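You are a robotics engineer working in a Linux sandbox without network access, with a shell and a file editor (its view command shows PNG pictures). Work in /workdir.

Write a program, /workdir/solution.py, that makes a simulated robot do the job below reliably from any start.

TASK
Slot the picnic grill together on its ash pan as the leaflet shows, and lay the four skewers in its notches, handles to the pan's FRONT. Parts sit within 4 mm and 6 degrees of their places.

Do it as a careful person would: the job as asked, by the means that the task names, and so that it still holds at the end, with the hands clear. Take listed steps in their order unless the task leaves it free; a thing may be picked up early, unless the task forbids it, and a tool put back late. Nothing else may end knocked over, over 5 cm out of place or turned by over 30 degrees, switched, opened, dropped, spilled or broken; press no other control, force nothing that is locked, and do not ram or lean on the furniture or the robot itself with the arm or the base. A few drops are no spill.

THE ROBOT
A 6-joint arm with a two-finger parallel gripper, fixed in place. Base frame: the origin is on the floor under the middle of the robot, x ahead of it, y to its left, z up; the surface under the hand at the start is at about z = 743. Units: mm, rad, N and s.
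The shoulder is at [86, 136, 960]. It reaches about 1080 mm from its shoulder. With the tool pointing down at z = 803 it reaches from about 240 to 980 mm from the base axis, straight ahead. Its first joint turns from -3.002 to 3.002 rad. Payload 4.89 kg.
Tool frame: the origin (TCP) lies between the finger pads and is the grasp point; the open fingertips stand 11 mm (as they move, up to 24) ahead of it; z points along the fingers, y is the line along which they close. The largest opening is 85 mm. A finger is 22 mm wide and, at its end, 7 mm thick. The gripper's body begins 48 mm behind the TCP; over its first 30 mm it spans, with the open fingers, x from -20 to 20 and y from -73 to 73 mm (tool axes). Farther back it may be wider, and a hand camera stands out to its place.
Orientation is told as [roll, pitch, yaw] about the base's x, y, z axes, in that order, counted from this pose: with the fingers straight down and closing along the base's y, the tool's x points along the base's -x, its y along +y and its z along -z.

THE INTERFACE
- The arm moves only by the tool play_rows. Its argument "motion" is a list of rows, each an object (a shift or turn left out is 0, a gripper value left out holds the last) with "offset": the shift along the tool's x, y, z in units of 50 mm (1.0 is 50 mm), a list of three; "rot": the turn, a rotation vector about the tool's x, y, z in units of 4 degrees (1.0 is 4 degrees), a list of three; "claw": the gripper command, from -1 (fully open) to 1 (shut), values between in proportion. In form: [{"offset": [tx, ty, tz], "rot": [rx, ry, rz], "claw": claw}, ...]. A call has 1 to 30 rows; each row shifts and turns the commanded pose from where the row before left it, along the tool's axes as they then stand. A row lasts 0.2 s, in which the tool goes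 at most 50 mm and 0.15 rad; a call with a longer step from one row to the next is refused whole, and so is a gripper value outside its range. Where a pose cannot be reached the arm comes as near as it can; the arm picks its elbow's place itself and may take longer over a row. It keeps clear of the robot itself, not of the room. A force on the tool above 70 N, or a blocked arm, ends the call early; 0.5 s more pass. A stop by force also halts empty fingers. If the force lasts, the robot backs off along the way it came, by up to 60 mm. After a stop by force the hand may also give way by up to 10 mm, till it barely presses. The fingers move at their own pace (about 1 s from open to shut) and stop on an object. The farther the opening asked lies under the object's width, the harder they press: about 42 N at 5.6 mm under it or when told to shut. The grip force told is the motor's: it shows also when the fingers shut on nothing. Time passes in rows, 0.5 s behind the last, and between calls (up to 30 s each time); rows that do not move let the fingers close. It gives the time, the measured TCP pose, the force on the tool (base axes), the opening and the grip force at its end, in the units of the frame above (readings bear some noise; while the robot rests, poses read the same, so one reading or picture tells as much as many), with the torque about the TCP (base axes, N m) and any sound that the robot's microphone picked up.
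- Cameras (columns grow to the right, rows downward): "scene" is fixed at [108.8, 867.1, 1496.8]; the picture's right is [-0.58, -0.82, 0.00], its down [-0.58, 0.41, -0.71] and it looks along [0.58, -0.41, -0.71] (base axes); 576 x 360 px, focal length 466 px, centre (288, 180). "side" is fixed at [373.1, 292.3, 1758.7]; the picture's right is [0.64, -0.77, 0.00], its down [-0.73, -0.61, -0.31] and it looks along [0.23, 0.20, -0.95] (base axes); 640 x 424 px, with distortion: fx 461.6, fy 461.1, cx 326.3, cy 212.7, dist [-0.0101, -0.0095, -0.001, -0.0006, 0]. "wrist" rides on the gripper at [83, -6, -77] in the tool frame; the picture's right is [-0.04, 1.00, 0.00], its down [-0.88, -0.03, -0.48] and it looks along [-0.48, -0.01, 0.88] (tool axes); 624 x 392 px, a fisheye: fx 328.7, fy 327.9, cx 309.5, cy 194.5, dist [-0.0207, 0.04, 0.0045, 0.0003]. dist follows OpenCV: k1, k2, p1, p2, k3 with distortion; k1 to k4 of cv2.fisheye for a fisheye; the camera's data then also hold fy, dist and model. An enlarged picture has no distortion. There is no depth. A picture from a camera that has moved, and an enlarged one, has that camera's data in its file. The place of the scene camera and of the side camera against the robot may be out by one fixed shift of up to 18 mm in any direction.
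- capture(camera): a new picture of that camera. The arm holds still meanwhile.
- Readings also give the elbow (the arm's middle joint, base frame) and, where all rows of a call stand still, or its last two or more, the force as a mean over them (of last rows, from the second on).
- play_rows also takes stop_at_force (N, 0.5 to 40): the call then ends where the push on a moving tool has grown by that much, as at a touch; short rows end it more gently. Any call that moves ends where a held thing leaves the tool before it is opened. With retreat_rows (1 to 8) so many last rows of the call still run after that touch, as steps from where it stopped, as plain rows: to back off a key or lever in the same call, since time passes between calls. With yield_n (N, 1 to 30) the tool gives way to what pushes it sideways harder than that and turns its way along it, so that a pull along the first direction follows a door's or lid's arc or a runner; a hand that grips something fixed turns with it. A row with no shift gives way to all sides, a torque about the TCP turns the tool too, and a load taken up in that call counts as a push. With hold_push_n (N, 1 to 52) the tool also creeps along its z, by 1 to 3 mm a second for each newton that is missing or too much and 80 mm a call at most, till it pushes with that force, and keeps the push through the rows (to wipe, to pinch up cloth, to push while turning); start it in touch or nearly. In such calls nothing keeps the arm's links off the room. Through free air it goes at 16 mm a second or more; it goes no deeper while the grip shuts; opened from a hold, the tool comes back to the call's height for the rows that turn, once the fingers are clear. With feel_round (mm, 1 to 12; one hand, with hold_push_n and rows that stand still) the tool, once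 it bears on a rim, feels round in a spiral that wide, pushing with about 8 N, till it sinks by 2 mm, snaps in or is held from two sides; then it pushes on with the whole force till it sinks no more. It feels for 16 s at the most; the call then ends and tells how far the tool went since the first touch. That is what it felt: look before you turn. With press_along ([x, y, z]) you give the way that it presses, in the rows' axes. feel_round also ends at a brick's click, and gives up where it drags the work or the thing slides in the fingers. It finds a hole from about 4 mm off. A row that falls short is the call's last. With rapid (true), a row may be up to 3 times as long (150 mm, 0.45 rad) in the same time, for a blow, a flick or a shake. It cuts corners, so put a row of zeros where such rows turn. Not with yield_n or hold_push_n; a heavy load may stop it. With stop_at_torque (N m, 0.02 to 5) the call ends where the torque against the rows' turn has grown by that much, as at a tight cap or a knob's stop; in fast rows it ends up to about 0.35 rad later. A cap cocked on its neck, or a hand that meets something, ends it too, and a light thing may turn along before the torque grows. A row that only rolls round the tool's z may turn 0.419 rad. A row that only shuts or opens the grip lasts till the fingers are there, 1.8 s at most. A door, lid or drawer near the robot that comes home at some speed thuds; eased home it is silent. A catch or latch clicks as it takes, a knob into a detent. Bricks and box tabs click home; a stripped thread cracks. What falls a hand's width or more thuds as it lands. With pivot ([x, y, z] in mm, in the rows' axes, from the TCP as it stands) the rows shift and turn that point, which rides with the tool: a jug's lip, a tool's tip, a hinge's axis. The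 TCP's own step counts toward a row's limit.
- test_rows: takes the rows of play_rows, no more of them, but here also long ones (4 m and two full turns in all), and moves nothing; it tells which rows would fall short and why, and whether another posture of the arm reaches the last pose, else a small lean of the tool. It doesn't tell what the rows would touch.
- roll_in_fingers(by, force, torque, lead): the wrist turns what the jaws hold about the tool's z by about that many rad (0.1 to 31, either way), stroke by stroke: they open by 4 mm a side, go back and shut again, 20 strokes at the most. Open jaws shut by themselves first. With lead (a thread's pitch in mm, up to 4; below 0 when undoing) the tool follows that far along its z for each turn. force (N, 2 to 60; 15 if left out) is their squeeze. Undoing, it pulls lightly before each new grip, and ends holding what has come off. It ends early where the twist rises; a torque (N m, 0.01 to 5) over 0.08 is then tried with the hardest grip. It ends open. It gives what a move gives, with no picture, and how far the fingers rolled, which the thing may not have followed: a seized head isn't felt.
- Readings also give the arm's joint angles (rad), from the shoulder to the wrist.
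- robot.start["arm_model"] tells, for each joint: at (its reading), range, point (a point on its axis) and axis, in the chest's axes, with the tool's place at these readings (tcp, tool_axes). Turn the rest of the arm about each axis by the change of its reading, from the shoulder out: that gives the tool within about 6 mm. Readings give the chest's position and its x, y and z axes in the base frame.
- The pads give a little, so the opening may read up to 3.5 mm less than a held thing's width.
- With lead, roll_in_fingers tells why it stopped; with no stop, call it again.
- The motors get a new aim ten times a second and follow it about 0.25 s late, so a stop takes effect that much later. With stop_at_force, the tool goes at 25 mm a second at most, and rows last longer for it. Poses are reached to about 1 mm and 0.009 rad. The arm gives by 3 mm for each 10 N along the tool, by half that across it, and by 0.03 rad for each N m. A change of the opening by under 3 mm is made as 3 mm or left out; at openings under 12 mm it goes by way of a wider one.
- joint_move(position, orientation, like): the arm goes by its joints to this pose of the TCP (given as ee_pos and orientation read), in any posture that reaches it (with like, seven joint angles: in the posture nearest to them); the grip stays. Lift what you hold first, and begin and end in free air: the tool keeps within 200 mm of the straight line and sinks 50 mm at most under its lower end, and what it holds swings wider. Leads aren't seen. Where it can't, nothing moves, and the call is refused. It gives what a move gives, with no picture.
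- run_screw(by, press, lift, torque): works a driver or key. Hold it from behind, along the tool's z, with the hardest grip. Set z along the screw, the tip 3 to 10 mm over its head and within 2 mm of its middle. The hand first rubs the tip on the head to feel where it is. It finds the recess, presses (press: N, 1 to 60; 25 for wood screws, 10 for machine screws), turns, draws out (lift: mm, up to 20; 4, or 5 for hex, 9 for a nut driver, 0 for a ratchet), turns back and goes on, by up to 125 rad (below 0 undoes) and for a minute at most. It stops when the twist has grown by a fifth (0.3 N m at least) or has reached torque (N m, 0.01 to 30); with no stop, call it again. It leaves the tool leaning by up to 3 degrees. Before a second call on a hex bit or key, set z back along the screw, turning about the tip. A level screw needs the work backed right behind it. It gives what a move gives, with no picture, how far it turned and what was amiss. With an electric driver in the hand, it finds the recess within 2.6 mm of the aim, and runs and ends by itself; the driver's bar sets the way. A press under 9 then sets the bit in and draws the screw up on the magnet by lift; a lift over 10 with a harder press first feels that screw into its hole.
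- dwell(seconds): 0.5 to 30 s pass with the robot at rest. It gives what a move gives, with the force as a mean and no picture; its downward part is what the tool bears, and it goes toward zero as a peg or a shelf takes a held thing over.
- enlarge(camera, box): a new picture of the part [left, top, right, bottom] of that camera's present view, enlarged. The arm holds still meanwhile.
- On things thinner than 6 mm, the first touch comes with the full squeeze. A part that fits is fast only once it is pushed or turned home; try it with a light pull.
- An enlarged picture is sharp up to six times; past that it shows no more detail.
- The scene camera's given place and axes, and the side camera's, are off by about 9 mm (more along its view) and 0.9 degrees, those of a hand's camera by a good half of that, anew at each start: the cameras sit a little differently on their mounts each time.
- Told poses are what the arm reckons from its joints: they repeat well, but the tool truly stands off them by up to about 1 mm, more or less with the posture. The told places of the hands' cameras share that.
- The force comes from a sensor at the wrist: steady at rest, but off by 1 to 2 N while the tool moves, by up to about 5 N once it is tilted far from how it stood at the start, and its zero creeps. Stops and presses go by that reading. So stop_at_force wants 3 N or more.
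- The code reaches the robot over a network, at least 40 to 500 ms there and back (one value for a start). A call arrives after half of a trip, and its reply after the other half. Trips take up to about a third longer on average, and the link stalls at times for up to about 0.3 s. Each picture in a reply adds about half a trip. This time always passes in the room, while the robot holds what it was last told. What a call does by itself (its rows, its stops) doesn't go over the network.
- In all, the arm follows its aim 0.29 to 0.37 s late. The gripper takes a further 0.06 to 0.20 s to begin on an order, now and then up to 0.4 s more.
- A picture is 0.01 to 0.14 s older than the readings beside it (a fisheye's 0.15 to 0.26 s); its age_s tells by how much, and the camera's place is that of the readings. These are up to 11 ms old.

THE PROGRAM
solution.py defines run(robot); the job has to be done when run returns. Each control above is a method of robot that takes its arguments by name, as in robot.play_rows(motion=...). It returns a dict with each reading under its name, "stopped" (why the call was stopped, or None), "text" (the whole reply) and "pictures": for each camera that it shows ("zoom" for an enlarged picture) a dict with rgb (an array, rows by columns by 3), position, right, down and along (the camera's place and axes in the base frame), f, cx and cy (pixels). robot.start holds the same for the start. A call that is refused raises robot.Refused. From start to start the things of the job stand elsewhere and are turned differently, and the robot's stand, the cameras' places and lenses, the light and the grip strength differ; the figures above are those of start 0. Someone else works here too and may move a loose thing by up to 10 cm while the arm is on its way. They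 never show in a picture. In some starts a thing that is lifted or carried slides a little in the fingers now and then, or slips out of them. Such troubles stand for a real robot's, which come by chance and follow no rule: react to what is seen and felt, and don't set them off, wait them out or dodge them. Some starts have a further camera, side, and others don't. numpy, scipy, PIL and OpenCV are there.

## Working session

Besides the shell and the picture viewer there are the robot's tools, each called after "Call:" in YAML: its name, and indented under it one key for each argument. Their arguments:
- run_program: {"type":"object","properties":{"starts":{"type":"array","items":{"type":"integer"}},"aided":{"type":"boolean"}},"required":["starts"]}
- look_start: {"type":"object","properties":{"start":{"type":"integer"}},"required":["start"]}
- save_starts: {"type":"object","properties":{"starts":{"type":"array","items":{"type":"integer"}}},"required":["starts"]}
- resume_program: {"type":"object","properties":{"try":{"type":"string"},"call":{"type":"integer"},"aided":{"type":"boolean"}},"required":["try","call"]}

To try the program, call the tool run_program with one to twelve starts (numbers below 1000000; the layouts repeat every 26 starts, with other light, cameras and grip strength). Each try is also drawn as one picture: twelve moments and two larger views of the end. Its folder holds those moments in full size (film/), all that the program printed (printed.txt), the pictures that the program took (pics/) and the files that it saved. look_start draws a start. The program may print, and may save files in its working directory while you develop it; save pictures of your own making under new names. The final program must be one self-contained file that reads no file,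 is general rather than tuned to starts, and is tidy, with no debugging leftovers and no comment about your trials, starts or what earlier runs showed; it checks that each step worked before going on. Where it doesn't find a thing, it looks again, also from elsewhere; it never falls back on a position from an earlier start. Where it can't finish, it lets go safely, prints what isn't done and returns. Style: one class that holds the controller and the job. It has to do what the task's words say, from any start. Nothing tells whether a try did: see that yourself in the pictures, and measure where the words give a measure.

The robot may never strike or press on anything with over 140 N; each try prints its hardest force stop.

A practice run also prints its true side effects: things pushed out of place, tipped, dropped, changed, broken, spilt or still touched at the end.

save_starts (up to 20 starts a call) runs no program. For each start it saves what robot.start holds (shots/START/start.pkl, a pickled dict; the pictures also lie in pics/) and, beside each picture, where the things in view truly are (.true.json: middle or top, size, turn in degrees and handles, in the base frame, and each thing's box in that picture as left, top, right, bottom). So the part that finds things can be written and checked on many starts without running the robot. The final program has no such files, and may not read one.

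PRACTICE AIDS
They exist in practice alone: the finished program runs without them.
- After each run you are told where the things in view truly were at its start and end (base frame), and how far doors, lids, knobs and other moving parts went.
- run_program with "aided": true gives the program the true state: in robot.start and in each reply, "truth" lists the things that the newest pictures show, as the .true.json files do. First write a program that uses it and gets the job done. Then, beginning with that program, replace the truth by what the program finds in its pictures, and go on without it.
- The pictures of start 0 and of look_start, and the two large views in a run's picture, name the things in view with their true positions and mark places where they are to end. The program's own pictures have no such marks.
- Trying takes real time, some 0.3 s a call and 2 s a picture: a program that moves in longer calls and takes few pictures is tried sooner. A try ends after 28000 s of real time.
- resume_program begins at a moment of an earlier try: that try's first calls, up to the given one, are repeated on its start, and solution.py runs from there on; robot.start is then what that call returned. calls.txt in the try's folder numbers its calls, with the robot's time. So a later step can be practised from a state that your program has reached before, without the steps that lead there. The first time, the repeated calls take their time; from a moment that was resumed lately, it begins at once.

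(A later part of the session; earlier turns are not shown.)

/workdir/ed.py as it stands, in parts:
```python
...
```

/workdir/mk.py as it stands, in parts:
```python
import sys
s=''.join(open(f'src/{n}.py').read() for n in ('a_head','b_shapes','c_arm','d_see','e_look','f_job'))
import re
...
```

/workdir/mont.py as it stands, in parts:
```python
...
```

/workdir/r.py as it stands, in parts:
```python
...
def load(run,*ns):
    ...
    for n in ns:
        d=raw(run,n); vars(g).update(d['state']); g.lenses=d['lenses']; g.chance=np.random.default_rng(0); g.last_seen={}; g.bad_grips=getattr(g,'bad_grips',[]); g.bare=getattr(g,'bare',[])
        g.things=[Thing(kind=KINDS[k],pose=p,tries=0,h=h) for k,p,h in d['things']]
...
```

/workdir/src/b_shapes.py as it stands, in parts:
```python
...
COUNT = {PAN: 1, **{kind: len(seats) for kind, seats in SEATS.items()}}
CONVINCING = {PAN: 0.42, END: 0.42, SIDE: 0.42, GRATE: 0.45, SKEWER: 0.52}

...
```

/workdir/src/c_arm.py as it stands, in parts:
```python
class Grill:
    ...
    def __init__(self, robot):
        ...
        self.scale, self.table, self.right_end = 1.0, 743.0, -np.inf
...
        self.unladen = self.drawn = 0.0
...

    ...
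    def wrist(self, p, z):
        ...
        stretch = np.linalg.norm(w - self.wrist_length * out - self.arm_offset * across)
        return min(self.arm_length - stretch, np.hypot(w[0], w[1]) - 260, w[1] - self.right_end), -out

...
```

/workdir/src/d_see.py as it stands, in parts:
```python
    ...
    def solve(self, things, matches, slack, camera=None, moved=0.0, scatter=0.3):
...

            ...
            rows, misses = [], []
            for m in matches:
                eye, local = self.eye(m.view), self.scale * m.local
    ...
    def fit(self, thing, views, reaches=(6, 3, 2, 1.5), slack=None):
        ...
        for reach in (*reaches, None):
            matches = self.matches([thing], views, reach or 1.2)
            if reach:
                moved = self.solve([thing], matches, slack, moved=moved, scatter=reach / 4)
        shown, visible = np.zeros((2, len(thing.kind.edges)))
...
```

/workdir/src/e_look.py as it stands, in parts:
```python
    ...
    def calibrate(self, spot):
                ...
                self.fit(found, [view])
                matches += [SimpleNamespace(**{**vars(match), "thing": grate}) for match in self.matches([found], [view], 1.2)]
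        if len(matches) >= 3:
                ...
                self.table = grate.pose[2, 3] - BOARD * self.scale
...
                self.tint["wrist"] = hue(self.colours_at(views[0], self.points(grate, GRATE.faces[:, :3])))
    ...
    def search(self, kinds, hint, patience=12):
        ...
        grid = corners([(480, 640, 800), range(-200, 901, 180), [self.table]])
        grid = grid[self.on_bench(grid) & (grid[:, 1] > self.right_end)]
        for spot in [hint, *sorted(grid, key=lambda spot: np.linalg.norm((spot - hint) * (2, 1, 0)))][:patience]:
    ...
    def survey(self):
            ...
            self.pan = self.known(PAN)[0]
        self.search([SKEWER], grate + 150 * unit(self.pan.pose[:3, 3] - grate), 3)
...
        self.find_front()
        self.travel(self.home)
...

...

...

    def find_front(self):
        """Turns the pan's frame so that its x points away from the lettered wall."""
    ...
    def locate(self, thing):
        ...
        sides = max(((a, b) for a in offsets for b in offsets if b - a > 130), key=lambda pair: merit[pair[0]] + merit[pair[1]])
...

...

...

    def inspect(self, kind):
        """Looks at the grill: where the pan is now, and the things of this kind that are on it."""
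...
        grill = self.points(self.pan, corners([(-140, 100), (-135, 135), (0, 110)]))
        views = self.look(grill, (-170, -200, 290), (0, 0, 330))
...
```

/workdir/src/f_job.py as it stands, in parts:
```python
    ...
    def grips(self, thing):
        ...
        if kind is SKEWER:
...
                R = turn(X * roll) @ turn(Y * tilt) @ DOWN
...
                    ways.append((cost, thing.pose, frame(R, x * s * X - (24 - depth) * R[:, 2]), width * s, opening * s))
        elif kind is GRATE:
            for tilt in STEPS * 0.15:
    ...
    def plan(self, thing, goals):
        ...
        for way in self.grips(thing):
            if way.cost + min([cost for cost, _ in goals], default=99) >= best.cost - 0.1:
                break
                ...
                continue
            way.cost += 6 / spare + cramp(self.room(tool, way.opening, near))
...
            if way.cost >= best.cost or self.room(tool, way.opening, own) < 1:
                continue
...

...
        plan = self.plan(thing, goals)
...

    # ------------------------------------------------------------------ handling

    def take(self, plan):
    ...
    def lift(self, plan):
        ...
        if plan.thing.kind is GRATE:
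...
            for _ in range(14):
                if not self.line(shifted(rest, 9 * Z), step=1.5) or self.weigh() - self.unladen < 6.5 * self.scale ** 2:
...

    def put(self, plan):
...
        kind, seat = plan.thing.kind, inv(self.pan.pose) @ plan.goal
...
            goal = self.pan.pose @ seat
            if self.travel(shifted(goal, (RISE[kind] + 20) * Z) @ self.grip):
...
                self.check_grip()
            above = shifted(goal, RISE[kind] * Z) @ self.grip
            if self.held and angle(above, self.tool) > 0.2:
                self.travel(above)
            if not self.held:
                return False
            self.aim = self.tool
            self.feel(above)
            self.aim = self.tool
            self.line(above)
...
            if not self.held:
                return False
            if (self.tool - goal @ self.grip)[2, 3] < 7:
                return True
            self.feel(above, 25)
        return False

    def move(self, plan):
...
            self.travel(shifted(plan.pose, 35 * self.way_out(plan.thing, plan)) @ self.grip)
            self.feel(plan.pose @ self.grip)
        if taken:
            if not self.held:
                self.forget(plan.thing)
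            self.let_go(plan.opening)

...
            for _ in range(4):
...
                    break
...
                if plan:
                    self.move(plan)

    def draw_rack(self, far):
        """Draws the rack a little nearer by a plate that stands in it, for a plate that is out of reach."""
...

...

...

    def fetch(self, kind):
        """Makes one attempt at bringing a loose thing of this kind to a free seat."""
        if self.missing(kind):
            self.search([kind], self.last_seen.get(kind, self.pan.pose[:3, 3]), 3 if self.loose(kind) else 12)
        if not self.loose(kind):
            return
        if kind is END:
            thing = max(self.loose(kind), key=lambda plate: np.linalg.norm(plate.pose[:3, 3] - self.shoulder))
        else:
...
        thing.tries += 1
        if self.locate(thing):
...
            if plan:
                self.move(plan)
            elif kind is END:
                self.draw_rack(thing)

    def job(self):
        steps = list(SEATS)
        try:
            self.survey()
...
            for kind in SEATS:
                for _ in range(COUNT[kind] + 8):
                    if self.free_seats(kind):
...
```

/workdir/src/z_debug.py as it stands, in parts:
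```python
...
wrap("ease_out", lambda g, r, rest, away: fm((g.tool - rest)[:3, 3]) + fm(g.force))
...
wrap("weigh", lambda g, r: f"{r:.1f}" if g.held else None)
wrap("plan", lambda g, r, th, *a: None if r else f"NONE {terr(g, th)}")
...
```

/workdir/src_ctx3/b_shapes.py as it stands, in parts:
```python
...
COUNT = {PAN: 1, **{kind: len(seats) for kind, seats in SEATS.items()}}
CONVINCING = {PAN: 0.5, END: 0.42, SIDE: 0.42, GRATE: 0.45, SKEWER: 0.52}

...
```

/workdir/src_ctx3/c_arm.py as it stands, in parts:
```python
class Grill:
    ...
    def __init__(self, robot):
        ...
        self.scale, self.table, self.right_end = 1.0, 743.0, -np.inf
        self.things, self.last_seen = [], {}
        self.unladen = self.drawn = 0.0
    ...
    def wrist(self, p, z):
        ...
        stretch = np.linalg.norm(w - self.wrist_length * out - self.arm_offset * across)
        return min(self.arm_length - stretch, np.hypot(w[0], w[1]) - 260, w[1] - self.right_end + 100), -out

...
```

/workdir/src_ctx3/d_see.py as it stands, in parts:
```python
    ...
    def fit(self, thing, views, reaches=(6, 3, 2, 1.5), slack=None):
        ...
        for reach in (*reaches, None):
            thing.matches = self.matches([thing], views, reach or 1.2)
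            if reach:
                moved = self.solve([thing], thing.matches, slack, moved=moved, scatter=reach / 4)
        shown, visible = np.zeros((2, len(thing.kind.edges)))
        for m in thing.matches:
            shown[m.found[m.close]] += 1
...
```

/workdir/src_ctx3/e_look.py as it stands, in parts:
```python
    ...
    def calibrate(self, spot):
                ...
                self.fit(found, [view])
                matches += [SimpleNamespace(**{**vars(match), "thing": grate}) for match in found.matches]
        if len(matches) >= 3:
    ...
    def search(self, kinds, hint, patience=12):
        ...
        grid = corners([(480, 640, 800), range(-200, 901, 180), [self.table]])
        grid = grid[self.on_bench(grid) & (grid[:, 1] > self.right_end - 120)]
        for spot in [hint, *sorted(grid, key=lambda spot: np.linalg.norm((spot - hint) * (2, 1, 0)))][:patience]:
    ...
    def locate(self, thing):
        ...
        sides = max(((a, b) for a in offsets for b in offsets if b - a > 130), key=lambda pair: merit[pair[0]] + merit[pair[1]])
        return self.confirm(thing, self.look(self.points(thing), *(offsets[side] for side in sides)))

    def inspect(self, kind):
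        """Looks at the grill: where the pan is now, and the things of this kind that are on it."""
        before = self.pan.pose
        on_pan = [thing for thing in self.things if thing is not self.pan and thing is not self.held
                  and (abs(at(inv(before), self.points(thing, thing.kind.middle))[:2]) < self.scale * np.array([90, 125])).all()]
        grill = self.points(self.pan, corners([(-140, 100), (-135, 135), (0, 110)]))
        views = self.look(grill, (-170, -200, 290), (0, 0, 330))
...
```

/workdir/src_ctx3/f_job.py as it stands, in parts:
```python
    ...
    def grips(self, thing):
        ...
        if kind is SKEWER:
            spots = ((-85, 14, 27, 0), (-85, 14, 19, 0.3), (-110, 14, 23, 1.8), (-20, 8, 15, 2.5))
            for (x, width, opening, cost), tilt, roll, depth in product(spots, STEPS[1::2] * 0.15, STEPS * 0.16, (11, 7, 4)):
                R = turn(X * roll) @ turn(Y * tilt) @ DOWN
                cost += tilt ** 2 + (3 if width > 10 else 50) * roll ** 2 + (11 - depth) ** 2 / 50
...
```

```bash
cd /workdir && cat > t11.py <<'E'
from r import *
ims=[]
for run in sys.argv[1:]:
    g,vs=load(run,1,2,3); g2,_=load(run,17); g.camera_error=g2.camera_error; g.table=g2.table
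    xs,ys=np.arange(950,250,-3),np.arange(950,-400,-3)
    P=corners([xs,ys,[g.table]]); out=np.zeros((len(xs),len(ys),3),np.uint8); best=np.full(out.shape[:2],1e9)
    for v in vs:
        uv=pixels(v.lens,at(inv(g.eye(v)),P)).astype(np.float32).reshape(len(xs),len(ys),2)
        im=cv2.remap(bgr(v),uv,None,cv2.INTER_LINEAR); h=cv2.remap(v.hidden,uv,None,cv2.INTER_NEAREST,borderValue=1)
        d=np.linalg.norm(P-g.eye(v)[:3,3],axis=1).reshape(h.shape); m=(h==0)&(d<best); out[m]=im[m]; best[m]=d[m]
    ims.append(out)
mont(ims,'pics/a.png',3,1)
E
python3 t11.py 016_start{53,55,59,60,61,62,63,64,68} 015_start{26,30,40,43,45,50}
```

```text
(no output)
```

View /workdir/pics/a.png

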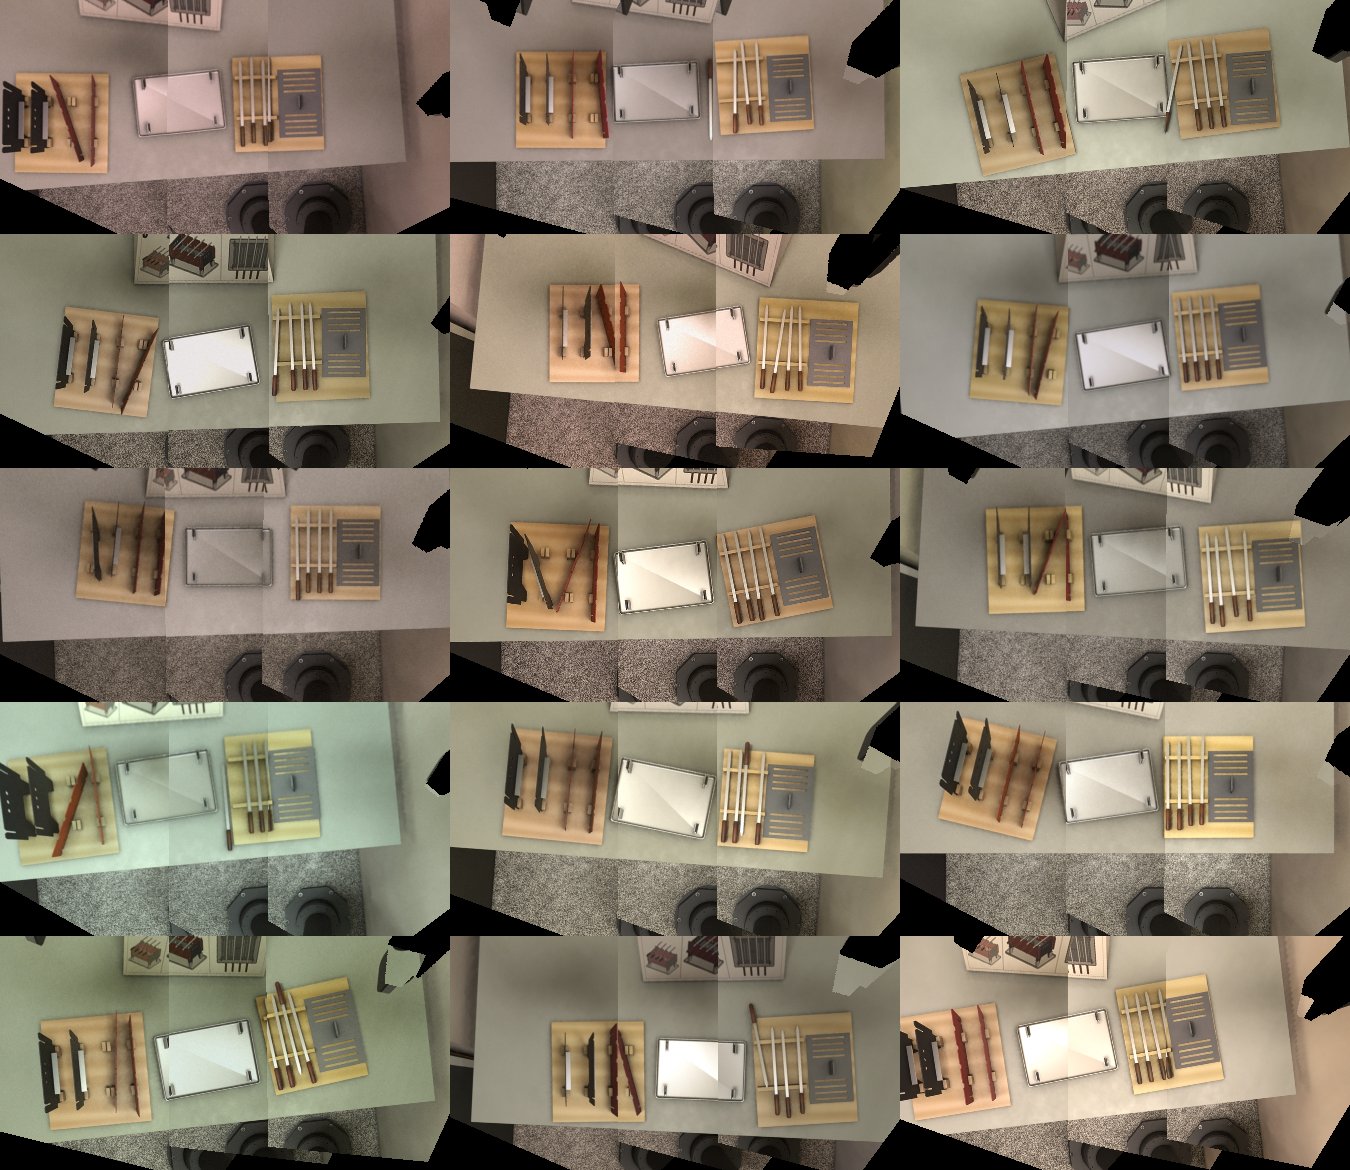

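```bash
cd /workdir && grep -c "seconds in" src/f_job.py && python3 - <<'E'
from ed import *
sub('d_see','''            thing.matches = self.matches([thing], views, reach or 1.2)
            if reach:
                moved = self.solve([thing], thing.matches, slack''','''            matches = self.matches([thing], views, reach or 1.2)
            if reach:
                moved = self.solve([thing], matches, slack''','for m in thing.matches:','for m in matches:')
sub('b_shapes','PAN: 0.5, END','PAN: 0.42, END')
sub('c_arm','self.things, self.last_seen = [], {}','self.things, self.last_seen, self.bad_grips, self.bare = [], {}, [], []',
    'w[1] - self.right_end + 100','w[1] - self.right_end')
sub('e_look','"thing": grate}) for match in found.matches]','"thing": grate}) for match in self.matches([found], [view], 1.2)]',
    'self.right_end = grate.pose[1, 3]','self.right_end = grate.pose[1, 3] - 175',
    '(grid[:, 1] > self.right_end - 120)','(grid[:, 1] > self.right_end)',
    '''        self.search([SKEWER], grate + 150 * unit(self.pan.pose[:3, 3] - grate), 3)
''','''        self.search([SKEWER], grate + 150 * unit(self.pan.pose[:3, 3] - grate), 3)
        self.find_bare(views[-1])
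''',
'''    def find_front(self):''','''    def away(self, grate):
        """The level direction across the grate that leads away from the pan."""
        return unit(grate.pose[:3, 1] * FLAT) * np.sign(grate.pose[:3, 1] @ (grate.pose - self.pan.pose)[:3, 3])

    def find_bare(self, view):
        """Notes the places beside the board where the view shows bare table for a skewer to be laid on."""
        grate, = self.known(GRATE)
        away = self.away(grate)
        for distance in (110, 145):
            place = frame(np.stack([np.cross(Z, away), -away, Z], 1), (grate.pose[:3, 3] + distance * away) * FLAT + self.table * Z)
            colours = self.colours_at(view, at(place, corners([range(-140, 140, 2), range(-20, 20, 2), [0]])))
            patches = np.log(1 + colours.reshape(28, 5, 4, 5, 3).mean((1, 3)))
            if max(abs(np.diff(patches, axis=axis)).max() for axis in (0, 1)) < 0.13:
                self.bare.append(shifted(place, 12 * Z))

    def find_front(self):''',
'''        return self.confirm(thing, self.look(self.points(thing), *(offsets[side] for side in sides)))
''','''        there = self.confirm(thing, self.look(self.points(thing), *(offsets[side] for side in sides)))
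        if not there or np.linalg.norm(self.points(thing, thing.kind.middle) - middle) > 4:
            for other in self.loose(thing.kind):
                if other is not thing:
                    self.forget(other)
            self.search([thing.kind], middle, 1)
        return there

    def on_pan(self):
        return [thing for thing in self.things if thing is not self.pan and thing is not self.held and
                (abs(at(inv(self.pan.pose), self.points(thing, thing.kind.middle))[:2]) < self.scale * np.array([90, 125])).all()]

    def grill_stands(self):
        """Whether the hand's camera shows the grill where it was last seen."""
        matches = self.matches([self.pan] + self.on_pan(), [self.shoot(self.points(self.pan))], 2.5)
        return sum(len(match.found) for match in matches) / (sum(len(match.seen) for match in matches) + 1)
''',
'''        before = self.pan.pose
        on_pan = [thing for thing in self.things if thing is not self.pan and thing is not self.held
                  and (abs(at(inv(before), self.points(thing, thing.kind.middle))[:2]) < self.scale * np.array([90, 125])).all()]
''','''        before, on_pan = self.pan.pose, self.on_pan()
''')
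sub('f_job','''            spots = ((-85, 14, 27, 0), (-85, 14, 19, 0.3), (-110, 14, 23, 1.8), (-20, 8, 15, 2.5))
            for (x, width, opening, cost), tilt, roll, depth in product(spots, STEPS[1::2] * 0.15, STEPS * 0.16, (11, 7, 4)):
                R = turn(X * roll) @ turn(Y * tilt) @ DOWN
                cost += tilt ** 2 + (3 if width > 10 else 50) * roll ** 2 + (11 - depth) ** 2 / 50
                cost += 6 * (1 + thing.pose[2, :3] @ R[:, 2])
                ways.append((cost, thing.pose, frame(R, x * s * X - (24 - depth) * R[:, 2]), width * s, opening * s))
''','''            spots = ((-85, 14, 27, 0), (-85, 14, 19, 0.3), (-105, 14, 23, 3), (-20, 8, 15, 2.5), (-45, 8, 15, 3), (15, 8, 15, 3))
            for (x, width, opening, cost), tilt, roll, under in product(spots, STEPS[1::2] * 0.15, STEPS * 0.16, (15, 11, 5.5, 3)):
                R = turn(X * roll) @ turn(Y * tilt) @ DOWN
                up = abs(thing.pose[2, :3] @ R)
                depth = min(11, (under - up[:2] @ (11, 7 + width * s / 2)) / up[2])
                bite = min(11, depth * np.cos(tilt) + 11 * abs(np.sin(tilt)))
                cost += tilt ** 2 + (3 if width > 10 else 50) * roll ** 2 + (11 - bite) ** 2 * width ** 2 / 6000 + 6 * (1 - up[2])
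                if bite > 1.5:
                    ways.append((cost, thing.pose, frame(R, x * s * X - (24 - depth) * R[:, 2]), width * s, opening * s))
''','''            way.cost += 6 / spare + cramp(self.room(tool, way.opening, near))
''','''            way.cost += 6 / spare + cramp(self.room(tool, way.opening, near))
            way.cost += sum(2 * (np.linalg.norm((tool - bad)[:3, 3]) < 14) for bad in self.bad_grips)
''','''            away = unit(plan.pose[:3, 1] * FLAT) * np.sign(plan.pose[:3, 1] @ (plan.pose - self.pan.pose)[:3, 3])
''','''            away = self.away(plan.thing)
''')
method('f_job','put','''
    def put(self, plan):
        """Carries the held thing to its goal and lowers it, with a circling if it catches. Tells whether it got down."""
        kind, seat = plan.thing.kind, inv(self.pan.pose) @ plan.goal
        for circling in (0, 1.5, 2.5, 1.5, 2.5):
            goal = self.pan.pose @ seat
            if self.travel(shifted(goal, (RISE[kind] + 20) * Z) @ self.grip):
                self.grill_stands()
                self.check_grip()
            above = shifted(goal, RISE[kind] * Z) @ self.grip
            if self.held and angle(above, self.tool) > 0.2:
                self.travel(above)
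            if not self.held:
                return False
            self.aim = self.tool
            self.feel(above)
            self.aim = self.tool
            self.line(above)
            depth = RISE[kind] + (0 if kind is SKEWER else 5)
            self.play([shifted(above, turn(Z * down) @ X * min(circling, max(0, depth - down - 7) / 4) - down * Z)
                       for down in [*range(0, depth, 1 if circling else 5), depth, depth]], stop_at_force=8)
            if not self.held:
                return False
            if (self.tool - goal @ self.grip)[2, 3] < 7:
                return True
            self.feel(above, 25)
        return False
''')
method('f_job','move','''
    def move(self, plan):
        """Brings a thing to its goal; one that won't go in is put back."""
        taken = self.take(plan)
        if not (taken and self.lift(plan)):
            self.bad_grips.append(plan.pose @ plan.grip)
        elif not self.put(plan) and self.held:
            self.travel(shifted(plan.pose, 35 * self.way_out(plan.thing, plan)) @ self.grip)
            self.feel(plan.pose @ self.grip)
        if taken:
            if not self.held:
                self.forget(plan.thing)
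            self.let_go(plan.opening)

    def make_room(self):
        """Lays aside the skewers that the finished grill would leave hard to take."""
        for skewer in sorted(self.known(SKEWER), key=lambda skewer: np.linalg.norm((skewer.pose - self.pan.pose)[:3, 3]))[:2]:
            for _ in range(4):
                present, goals = self.things, [(0, seat) for seat in self.seats(SKEWER)]
                now = self.effort(skewer, goals)
                self.things = present + [Thing(kind=kind, pose=seat) for kind in (END, SIDE) for seat in self.seats(kind)]
                later, self.things = self.effort(skewer, goals), present
                if later < now + 1.2 or skewer not in self.things or not self.locate(skewer):
                    break
                plan = self.plan(skewer, self.open_goals(skewer, self.bare))
                if plan:
                    self.move(plan)
''')
sub('f_job','''    # ------------------------------------------------------------------ handling
''','''    def effort(self, thing, goals):
        plan = self.plan(thing, goals)
        return plan.cost if plan else 99

    # ------------------------------------------------------------------ handling
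''','if way.cost + min(cost for cost, _ in goals) >=','if way.cost + min([cost for cost, _ in goals], default=99) >=',
'''            self.survey()
''','''            self.survey()
            self.make_room()
''','COUNT[kind] + 6','COUNT[kind] + 8')
method('f_job','fetch','''
    def open_goals(self, thing, places, cost=0):
        """The places that no other thing of this one's kind lies across, as goals for it."""
        others = [self.points(other, other.kind.cloud) for other in self.known(thing.kind) if other is not thing]
        return [(cost + 0.3 * rank, place @ twin) for rank, place in enumerate(places) for twin in thing.kind.twins
                if twin[2, 2] > 0 and all(self.gap(other, Thing(kind=thing.kind, pose=place)).min() > 12 for other in others)]

    def goals(self, thing):
        """Where a loose thing may go: to a free seat, or else to a place where it can be gripped anew."""
        goals = self.open_goals(thing, self.free_seats(thing.kind))
        if thing.kind is END:
            return goals + [(8, goal @ HALF_TURN) for _, goal in goals]
        return goals + (self.open_goals(thing, self.bare, 8) if thing.kind is SKEWER else [])

    def fetch(self, kind):
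        """Makes one attempt at bringing a loose thing of this kind to a free seat."""
        if self.missing(kind):
            self.search([kind], self.last_seen.get(kind, self.pan.pose[:3, 3]), 3 if self.loose(kind) else 12)
        if not self.loose(kind):
            return
        if kind is END:
            thing = max(self.loose(kind), key=lambda plate: np.linalg.norm(plate.pose[:3, 3] - self.shoulder))
        else:
            thing = min(self.loose(kind), key=lambda thing: self.effort(thing, self.goals(thing)) + thing.tries)
        thing.tries += 1
        if self.locate(thing):
            plan = self.plan(thing, self.goals(thing))
            if plan:
                self.move(plan)
            elif kind is END:
                self.draw_rack(thing)
''')
sub('z_debug','wrap("weigh"','wrap("grill_stands", lambda g, r: f"v{STATE.n} {r:.2f}")\nwrap("find_bare", lambda g, r, v: str(len(g.bare)))\nwrap("effort", lambda g, r, th, *a: f"{r:.1f}" if not g.on_pan() or g.missing(END) < 0 else None)\nwrap("weigh"')
E
sed -i "s/g.last_seen={}/g.last_seen={}; g.bad_grips=getattr(g,'bad_grips',[]); g.bare=getattr(g,'bare',[])/" r.py
python3 mk.py && cat > t12.py <<'E'
from r import *
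for d in sorted(glob.glob('runs/01[456]_*')):
    run=d[5:]
    try: g,_=load(run,17)
    except Exception as e: continue
    g.right_end-=175
    g3,(v,)=load(run,3)
    if g.pan.pose[0,0]<0: g.pan.pose=g.pan.pose@HALF_TURN
    g.find_bare(v)
    grate,=g.known(GRATE); away=g.away(grate); o=[]
    for distance in (60,110,145):
            place = frame(np.stack([np.cross(Z, away), -away, Z], 1), (grate.pose[:3, 3] + distance * away) * FLAT + g.table * Z)
            colours = g.colours_at(v, at(place, corners([range(-140, 140, 2), range(-20, 20, 2), [0]])))
            patches = np.log(1 + colours.reshape(28, 5, 4, 5, 3).mean((1, 3)))
            o.append(max(abs(np.diff(patches, axis=axis)).max() for axis in (0, 1)))
    c=[]; t=time.time()
    for sk in sorted(g.known(SKEWER), key=lambda s: np.linalg.norm((s.pose - g.pan.pose)[:3, 3]))[:2]:
        present,goals=g.things,[(0,s) for s in g.seats(SKEWER)]
        now=g.effort(sk,goals); park=g.effort(sk,g.open_goals(sk,g.bare)); g.things=present+[Thing(kind=k,pose=s) for k in (END,SIDE) for s in g.seats(k)]
        c+=[now,g.effort(sk,goals),park]; g.things=present
    print(run,len(g.bare),fm(o,2),fm(c),round(time.time()-t))
E
python3 t12.py
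```

```text
1
014_start13 2 [0.45 0.04 0.04] [] 0
014_start18 2 [0.52 0.04 0.03] [2.9 8.5 3.1 0.4 0.7 0.5] 3
014_start2 2 [0.38 0.02 0.02] [0.4 1.5 0.5 0.4 0.4 0.6] 1
014_start22 2 [0.39 0.03 0.03] [1.1 1.5 1.3 1.2 1.2 1.3] 1
015_start26 2 [0.29 0.03 0.03] [1.1 1.1 1.3 1.5 1.5 1.7] 0
015_start30 2 [0.37 0.05 0.04] [1.1 1.1 1.2 7.9 7.9 8.0] 2
015_start40 2 [0.62 0.04 0.04] [0.6 1.0 0.8 1.4 1.4 1.5] 1
015_start43 1 [0.42 0.04 0.86] [0.5 0.6 0.7 1.0 1.0 1.2] 1
015_start45 2 [0.46 0.03 0.03] [0.2 0.2 0.3 1.1 1.1 1.2] 1
015_start50 2 [0.54 0.02 0.03] [0.4 0.8 0.6 0.4 0.4 0.6] 0
015_start51 2 [0.57 0.04 0.05] [1.1 1.5 1.2 1.1 1.1 1.3] 1
016_start53 2 [0.54 0.04 0.04] [0.9 1.3 1.0 0.9 0.9 1.0] 1
016_start55 2 [0.46 0.04 0.05] [1.3 5.7 1.4 0.1 0.1 0.3] 1
016_start59 2 [0.57 0.04 0.04] [1.1 2.7 1.3 0.4 0.4 0.6] 1
016_start60 2 [0.37 0.03 0.04] [0.1 0.2 0.2 0.4 0.4 0.5] 0
016_start61 2 [0.41 0.05 0.04] [0.4 0.8 0.6 0.6 0.6 0.7] 1
016_start62 2 [0.53 0.03 0.03] [0.8 2.0 0.9 0.8 0.8 1.0] 1
016_start63 2 [0.36 0.04 0.05] [2.6 2.6 2.6 1.9 1.9 2.3] 1
016_start64 2 [0.53 0.04 0.03] [0.4 0.4 0.6 2.6 2.6 2.7] 1
016_start68 0 [0.56 0.66 0.84] [3.2 3.2 99.0 3.1 3.1 99.0] 1
```

```bash
cd /workdir && python3 - <<'E'
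from ed import *
method('e_look','find_bare','''
    def find_bare(self):
        """Notes the places beside the board where there is bare table for a skewer to be laid on."""
        grate, = self.known(GRATE)
        away = self.away(grate)
        beside = frame(np.stack([np.cross(Z, away), -away, Z], 1), (grate.pose[:3, 3] + 128 * away) * FLAT + self.table * Z)
        view, = self.look(at(beside, corners([(-140, 140), (-40, 40), [0]])), (-30, 150, 330))
        for place in (shifted(beside, -18 * away), shifted(beside, 18 * away)):
            colours = self.colours_at(view, at(place, corners([range(-140, 140, 2), range(-20, 20, 2), [0]])))
            patches = np.log(1 + colours.reshape(28, 5, 4, 5, 3).mean((1, 3)))
            if max(abs(np.diff(patches, axis=axis)).max() for axis in (0, 1)) < 0.15:
                self.bare.append(shifted(place, 12 * Z))
''')
sub('e_look','self.find_bare(views[-1])','self.find_bare()')
E
python3 mk.py; cat > t12.py <<'E'
from r import *
for run in ('014_start22','015_start51','015_start40','016_start53','016_start63','016_start64','015_start30'):
    g,_=load(run,17); o=[]
    if g.pan.pose[0,0]<0: g.pan.pose=g.pan.pose@HALF_TURN
    while g.known(SKEWER):
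        p=min((g.plan(sk,[(0,s) for s in g.seats(SKEWER)]) for sk in g.known(SKEWER)),key=lambda p:p.cost if p else 99)
        o.append(f"{p.cost:.1f}{fm(p.grip[:3,3],0)}{fm(p.grip[:2,2],1)}o{p.opening:.0f}"); g.things.remove(p.thing)
    print(run,*o)
E
python3 t12.py
```

```text
014_start22 1.1[-87 0 13][0.0 0.0]o19 1.2[-87 0 13][0.0 0.0]o19 1.2[-87 0 13][0.0 0.0]o19 0.1[-87 0 13][0.0 0.0]o28
015_start51 1.1[-88 0 13][0.0 0.0]o20 1.1[-88 0 13][0.0 0.0]o20 1.1[-88 0 13][0.0 0.0]o20 0.2[-88 0 13][0.0 0.0]o28
015_start40 0.6[-87 0 13][0.0 0.0]o20 0.7[-87 0 13][0.0 0.0]o20 1.4[-87 0 13][0.0 0.0]o20 0.1[-87 0 13][0.0 0.0]o28
016_start53 0.9[-84 0 13][0.0 0.0]o19 0.1[-84 0 13][0.0 0.0]o27 2.8[-20 0 13][0.0 0.0]o15 0.1[-84 0 13][0.0 0.0]o27
016_start63 0.5[-82 0 13][0.0 0.0]o18 0.4[-82 2 15][0.0 -0.2]o26 1.6[-76 -6 18][-0.3 0.3]o26 0.1[-82 0 13][0.0 0.0]o26
016_start64 0.1[-89 0 13][0.0 0.0]o28 0.4[-89 0 13][0.0 0.0]o20 2.6[-21 0 13][0.0 0.0]o16 0.1[-89 0 13][0.0 0.0]o28
015_start30 0.1[-90 0 13][0.0 0.0]o29 1.1[-90 0 13][0.0 0.0]o20 3.7[-84 10 19][-0.3 -0.4]o29 0.2[-90 0 13][0.0 0.0]o29
```

Call:
run_program:
  starts: [81,85,57,58,67,72,73,75]
  aided: true

```text
start 81: the program ran to its end; ended at 784 s after 356 calls; force stops 0; side effects: none; picture: runs/017_start81/film.png
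truly, at the start (base frame, mm): steel ash pan middle [673.0, 334.0, 755.0], turned -87.0 degrees; black end plate middle [651.0, 707.0, 803.0], turned -1.0 degrees; red side plate middle [650.0, 587.0, 779.0], turned -1.0 degrees; black end plate middle [651.0, 646.0, 803.0], turned -1.0 degrees; red side plate middle [650.0, 506.0, 779.0], turned 5.0 degrees; fire grate middle [685.0, -64.0, 761.0], turned -177.0 degrees; flat skewer middle [651.0, 173.0, 742.0], turned 91.0 degrees; flat skewer middle [670.0, 93.0, 762.0], turned -90.0 degrees; flat skewer middle [695.0, 62.0, 762.0], turned -85.0 degrees; flat skewer middle [693.0, 25.0, 762.0], turned -87.0 degrees
truly, at the end (base frame, mm): steel ash pan middle [673.0, 334.0, 755.0], turned -87.0 degrees; black end plate middle [668.0, 427.0, 798.0], turned 3.0 degrees; red side plate middle [737.0, 337.0, 822.0], turned -87.0 degrees; black end plate middle [678.0, 240.0, 798.0], turned -177.0 degrees; red side plate middle [608.0, 330.0, 822.0], turned 93.0 degrees; fire grate middle [673.0, 335.0, 808.0], turned -87.0 degrees; flat skewer middle [650.0, 354.0, 848.0], turned -87.0 degrees; flat skewer middle [650.0, 401.0, 848.0], turned -87.0 degrees; flat skewer middle [654.0, 309.0, 848.0], turned -87.0 degrees; flat skewer middle [657.0, 264.0, 848.0], turned -87.0 degrees; plate rack middle [651.0, 620.0, 753.0], turned -90.0 degrees; picnic grill leaflet middle [1005.0, 364.0, 870.0], turned -99.0 degrees
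The grill is built and the four skewers lie in its notches.

start 85: the program ran to its end; ended at 809 s after 345 calls; force stops 0; side effects: none; picture: runs/017_start85/film.png
truly, at the start (base frame, mm): steel ash pan middle [682.0, 290.0, 756.0], turned -85.0 degrees; black end plate middle [585.0, 689.0, 808.0], turned 13.0 degrees; red side plate middle [615.0, 562.0, 782.0], turned 13.0 degrees; black end plate middle [601.0, 624.0, 808.0], turned 13.0 degrees; red side plate middle [631.0, 497.0, 782.0], turned 13.0 degrees; fire grate middle [686.0, -99.0, 762.0], turned -175.0 degrees; flat skewer middle [677.0, 130.0, 760.0], turned -101.0 degrees; flat skewer middle [686.0, 68.0, 762.0], turned -82.0 degrees; flat skewer middle [691.0, 32.0, 762.0], turned -82.0 degrees; flat skewer middle [696.0, -4.0, 762.0], turned -82.0 degrees; plate rack middle [607.0, 597.0, 754.0], turned -77.0 degrees
truly, at the end (base frame, mm): steel ash pan middle [682.0, 290.0, 756.0], turned -85.0 degrees; black end plate middle [675.0, 391.0, 803.0], turned 4.0 degrees; red side plate middle [613.0, 285.0, 829.0], turned -86.0 degrees; black end plate middle [691.0, 189.0, 803.0], turned -175.0 degrees; red side plate middle [752.0, 296.0, 829.0], turned -86.0 degrees; fire grate middle [683.0, 290.0, 813.0], turned -86.0 degrees; flat skewer middle [655.0, 363.0, 856.0], turned -86.0 degrees; flat skewer middle [666.0, 216.0, 856.0], turned -86.0 degrees; flat skewer middle [662.0, 264.0, 856.0], turned -86.0 degrees; flat skewer middle [656.0, 313.0, 856.0], turned -86.0 degrees; picnic grill leaflet middle [996.0, 306.0, 870.0], turned -67.0 degrees; plate rack middle [607.0, 598.0, 754.0], turned -77.0 degrees
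truly, parts that move: brown carton left bottom flap turns from 90 (shut) to 0 (open) degrees: 0 at the start, 0 to 0 on the way, 0 at the end; brown carton front bottom flap turns from 90 (shut) to 0 (open) degrees: 0 at the start, 0 to 0 on the way, 0 at the end; brown carton left wall turns from 90 (shut) to 0 (open) degrees: 2 at the start, 2 to 2 on the way, 2 at the end; brown carton back bottom flap turns from 90 (shut) to 0 (open) degrees: 0 at the start, 0 to 0 on the way, 0 at the end
The grill is built and the four skewers lie in its notches.

start 57: the program ran to its end; ended at 695 s after 315 calls; force stops 0; side effects: none; picture: runs/017_start57/film.png
truly, at the start (base frame, mm): steel ash pan middle [647.0, 274.0, 749.0], turned -82.0 degrees; black end plate middle [717.0, 685.0, 801.0], turned -15.0 degrees; red side plate middle [684.0, 560.0, 776.0], turned 165.0 degrees; black end plate middle [701.0, 622.0, 801.0], turned -15.0 degrees; red side plate middle [668.0, 497.0, 776.0], turned 165.0 degrees; fire grate middle [690.0, -115.0, 755.0], turned -157.0 degrees; flat skewer middle [645.0, 82.0, 755.0], turned -81.0 degrees; flat skewer middle [631.0, 42.0, 755.0], turned -76.0 degrees; flat skewer middle [662.0, 12.0, 755.0], turned -76.0 degrees; flat skewer middle [669.0, -19.0, 755.0], turned -76.0 degrees; skewer board middle [672.0, -32.0, 743.0], turned -77.0 degrees
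truly, at the end (base frame, mm): steel ash pan middle [647.0, 274.0, 749.0], turned -82.0 degrees; black end plate middle [633.0, 373.0, 796.0], turned 8.0 degrees; red side plate middle [579.0, 264.0, 821.0], turned 99.0 degrees; black end plate middle [662.0, 176.0, 796.0], turned -172.0 degrees; red side plate middle [716.0, 284.0, 821.0], turned -81.0 degrees; fire grate middle [647.0, 275.0, 806.0], turned -82.0 degrees; flat skewer middle [615.0, 343.0, 849.0], turned -81.0 degrees; flat skewer middle [622.0, 296.0, 849.0], turned -81.0 degrees; flat skewer middle [629.0, 247.0, 849.0], turned -81.0 degrees; flat skewer middle [635.0, 198.0, 849.0], turned -81.0 degrees; plate rack middle [693.0, 594.0, 748.0], turned -105.0 degrees; picnic grill leaflet middle [999.0, 267.0, 864.0], turned -85.0 degrees
The grill is built and the four skewers lie in its notches.

start 58: the program ran to its end; ended at 654 s after 301 calls; force stops 0; side effects: mg end1 on the floor; picture: runs/017_start58/film.png
truly, at the start (base frame, mm): steel ash pan middle [556.0, 427.0, 764.0], turned -83.0 degrees; black end plate middle [503.0, 816.0, 813.0], turned 12.0 degrees; red side plate middle [529.0, 695.0, 789.0], turned 12.0 degrees; black end plate middle [516.0, 754.0, 813.0], turned 12.0 degrees; red side plate middle [543.0, 634.0, 789.0], turned -168.0 degrees; fire grate middle [562.0, 66.0, 770.0], turned -176.0 degrees; flat skewer middle [549.0, 249.0, 770.0], turned -85.0 degrees; flat skewer middle [552.0, 208.0, 770.0], turned -86.0 degrees; flat skewer middle [554.0, 177.0, 770.0], turned -86.0 degrees; flat skewer middle [556.0, 145.0, 770.0], turned -86.0 degrees
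truly, at the end (base frame, mm): steel ash pan middle [556.0, 428.0, 764.0], turned -83.0 degrees; black end plate middle [546.0, 522.0, 809.0], turned 7.0 degrees; red side plate middle [399.0, 669.0, 787.0], turned 12.0 degrees; black end plate middle [50.0, 858.0, 13.0], turned -73.0 degrees; red side plate middle [465.0, 618.0, 789.0], turned -168.0 degrees; fire grate middle [562.0, 66.0, 770.0], turned -176.0 degrees; flat skewer middle [549.0, 249.0, 770.0], turned -85.0 degrees; flat skewer middle [552.0, 208.0, 770.0], turned -86.0 degrees; flat skewer middle [554.0, 177.0, 770.0], turned -86.0 degrees; flat skewer middle [556.0, 145.0, 770.0], turned -86.0 degrees; picnic grill leaflet middle [888.0, 443.0, 879.0], turned -71.0 degrees; plate rack middle [559.0, 738.0, 763.0], turned -78.0 degrees; skewer board middle [558.0, 131.0, 758.0], turned -86.0 degrees
Not done: end plate, side plate, grate, skewer; 1 end plate(s) couldn't be seated.

start 67: the program ran to its end; ended at 803 s after 321 calls; force stops 0; side effects: none; picture: runs/017_start67/film.png
truly, at the start (base frame, mm): steel ash pan middle [698.0, 257.0, 764.0], turned -96.0 degrees; black end plate middle [676.0, 686.0, 817.0], turned -7.0 degrees; red side plate middle [659.0, 553.0, 791.0], turned 173.0 degrees; black end plate middle [667.0, 618.0, 817.0], turned -7.0 degrees; red side plate middle [650.0, 485.0, 791.0], turned 173.0 degrees; fire grate middle [648.0, -135.0, 770.0], turned 178.0 degrees; flat skewer middle [643.0, 64.0, 770.0], turned -101.0 degrees; flat skewer middle [654.0, 25.0, 770.0], turned -92.0 degrees; flat skewer middle [637.0, -10.0, 770.0], turned -96.0 degrees; flat skewer middle [652.0, -46.0, 770.0], turned -92.0 degrees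; skewer board middle [651.0, -62.0, 757.0], turned -92.0 degrees
truly, at the end (base frame, mm): steel ash pan middle [698.0, 257.0, 764.0], turned -96.0 degrees; black end plate middle [709.0, 360.0, 812.0], turned -6.0 degrees; red side plate middle [627.0, 265.0, 839.0], turned 84.0 degrees; black end plate middle [687.0, 154.0, 812.0], turned 174.0 degrees; red side plate middle [769.0, 249.0, 839.0], turned -96.0 degrees; fire grate middle [700.0, 258.0, 823.0], turned -96.0 degrees; flat skewer middle [678.0, 285.0, 867.0], turned -96.0 degrees; flat skewer middle [672.0, 234.0, 867.0], turned -97.0 degrees; flat skewer middle [667.0, 184.0, 867.0], turned -96.0 degrees; flat skewer middle [683.0, 335.0, 867.0], turned -96.0 degrees; picnic grill leaflet middle [999.0, 228.0, 877.0], turned -96.0 degrees; plate rack middle [664.0, 589.0, 762.0], turned -97.0 degrees
The grill is built and the four skewers lie in its notches.

start 72: the program ran to its end; ended at 696 s after 316 calls; force stops 0; side effects: none; picture: runs/017_start72/film.png
truly, at the start (base frame, mm): steel ash pan middle [622.0, 383.0, 750.0], turned -80.0 degrees; black end plate middle [555.0, 768.0, 801.0], turned 8.0 degrees; red side plate middle [566.0, 659.0, 776.0], turned -167.0 degrees; black end plate middle [564.0, 707.0, 801.0], turned -172.0 degrees; red side plate middle [577.0, 597.0, 776.0], turned -167.0 degrees; fire grate middle [629.0, -8.0, 755.0], turned -174.0 degrees; flat skewer middle [607.0, 191.0, 754.0], turned -84.0 degrees; flat skewer middle [611.0, 155.0, 754.0], turned -84.0 degrees; flat skewer middle [615.0, 119.0, 754.0], turned -84.0 degrees; flat skewer middle [619.0, 83.0, 754.0], turned -84.0 degrees
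truly, at the end (base frame, mm): steel ash pan middle [623.0, 384.0, 750.0], turned -80.0 degrees; black end plate middle [606.0, 482.0, 796.0], turned 10.0 degrees; red side plate middle [555.0, 372.0, 821.0], turned -80.0 degrees; black end plate middle [640.0, 286.0, 796.0], turned -170.0 degrees; red side plate middle [691.0, 396.0, 821.0], turned 100.0 degrees; fire grate middle [623.0, 385.0, 806.0], turned -80.0 degrees; flat skewer middle [589.0, 452.0, 849.0], turned -80.0 degrees; flat skewer middle [597.0, 404.0, 849.0], turned -80.0 degrees; flat skewer middle [606.0, 356.0, 849.0], turned -80.0 degrees; flat skewer middle [615.0, 309.0, 849.0], turned -80.0 degrees; picnic grill leaflet middle [923.0, 354.0, 864.0], turned -96.0 degrees; plate rack middle [568.0, 676.0, 748.0], turned -82.0 degrees; skewer board middle [620.0, 66.0, 742.0], turned -84.0 degrees
The grill is built and the four skewers lie in its notches.

start 73: the program ran to its end; ended at 867 s after 335 calls; force stops 0; side effects: none; picture: runs/017_start73/film.png
truly, at the start (base frame, mm): steel ash pan middle [746.0, 179.0, 752.0], turned -93.0 degrees; black end plate middle [791.0, 573.0, 804.0], turned -1.0 degrees; red side plate middle [799.0, 447.0, 779.0], turned 15.0 degrees; black end plate middle [801.0, 508.0, 803.0], turned -178.0 degrees; red side plate middle [772.0, 395.0, 779.0], turned 179.0 degrees; fire grate middle [712.0, -210.0, 758.0], turned 178.0 degrees; flat skewer middle [725.0, 0.0, 757.0], turned -91.0 degrees; flat skewer middle [717.0, -31.0, 757.0], turned -87.0 degrees; flat skewer middle [703.0, -80.0, 757.0], turned -93.0 degrees; flat skewer middle [723.0, -109.0, 757.0], turned -91.0 degrees
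truly, at the end (base frame, mm): steel ash pan middle [747.0, 178.0, 752.0], turned -92.0 degrees; black end plate middle [752.0, 277.0, 799.0], turned -2.0 degrees; red side plate middle [780.0, 463.0, 773.0], turned 22.0 degrees; black end plate middle [743.0, 80.0, 799.0], turned 177.0 degrees; red side plate middle [816.0, 176.0, 824.0], turned -92.0 degrees; fire grate middle [712.0, -210.0, 758.0], turned 178.0 degrees; flat skewer middle [725.0, 0.0, 757.0], turned -91.0 degrees; flat skewer middle [717.0, -31.0, 757.0], turned -87.0 degrees; flat skewer middle [703.0, -80.0, 757.0], turned -93.0 degrees; flat skewer middle [723.0, -109.0, 757.0], turned -91.0 degrees; plate rack middle [793.0, 478.0, 751.0], turned -91.0 degrees; picnic grill leaflet middle [1108.0, 174.0, 867.0], turned -115.0 degrees; skewer board middle [722.0, -126.0, 745.0], turned -91.0 degrees
truly, parts that move: brown carton back bottom flap turns from 90 (shut) to 0 (open) degrees: 0 at the start, 0 to 0 on the way, 0 at the end
Not done: side plate, grate, skewer; 1 side plate(s) couldn't be seated.

start 75: the program ran to its end; ended at 695 s after 306 calls; force stops 0; side effects: none; picture: runs/017_start75/film.png
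truly, at the start (base frame, mm): steel ash pan middle [550.0, 216.0, 758.0], turned -90.0 degrees; black end plate middle [576.0, 631.0, 807.0], turned -11.0 degrees; red side plate middle [553.0, 510.0, 783.0], turned 169.0 degrees; black end plate middle [564.0, 569.0, 807.0], turned -11.0 degrees; red side plate middle [541.0, 448.0, 783.0], turned 169.0 degrees; fire grate middle [572.0, -147.0, 763.0], turned -175.0 degrees; flat skewer middle [543.0, 45.0, 760.0], turned -77.0 degrees; flat skewer middle [558.0, 4.0, 763.0], turned -85.0 degrees; flat skewer middle [561.0, -30.0, 763.0], turned -85.0 degrees; flat skewer middle [564.0, -63.0, 763.0], turned -86.0 degrees; skewer board middle [566.0, -78.0, 751.0], turned -85.0 degrees
truly, at the end (base frame, mm): steel ash pan middle [550.0, 216.0, 758.0], turned -90.0 degrees; black end plate middle [551.0, 312.0, 802.0], turned 0.0 degrees; red side plate middle [616.0, 216.0, 826.0], turned -91.0 degrees; black end plate middle [550.0, 121.0, 802.0], turned 180.0 degrees; red side plate middle [485.0, 217.0, 826.0], turned 90.0 degrees; fire grate middle [550.0, 216.0, 812.0], turned 90.0 degrees; flat skewer middle [529.0, 240.0, 852.0], turned -90.0 degrees; flat skewer middle [530.0, 286.0, 852.0], turned -90.0 degrees; flat skewer middle [528.0, 147.0, 852.0], turned -90.0 degrees; flat skewer middle [529.0, 192.0, 852.0], turned -91.0 degrees; plate rack middle [560.0, 544.0, 756.0], turned -101.0 degrees; picnic grill leaflet middle [887.0, 241.0, 873.0], turned -91.0 degrees; skewer board middle [566.0, -78.0, 751.0], turned -85.0 degrees
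The grill is built and the four skewers lie in its notches.
```

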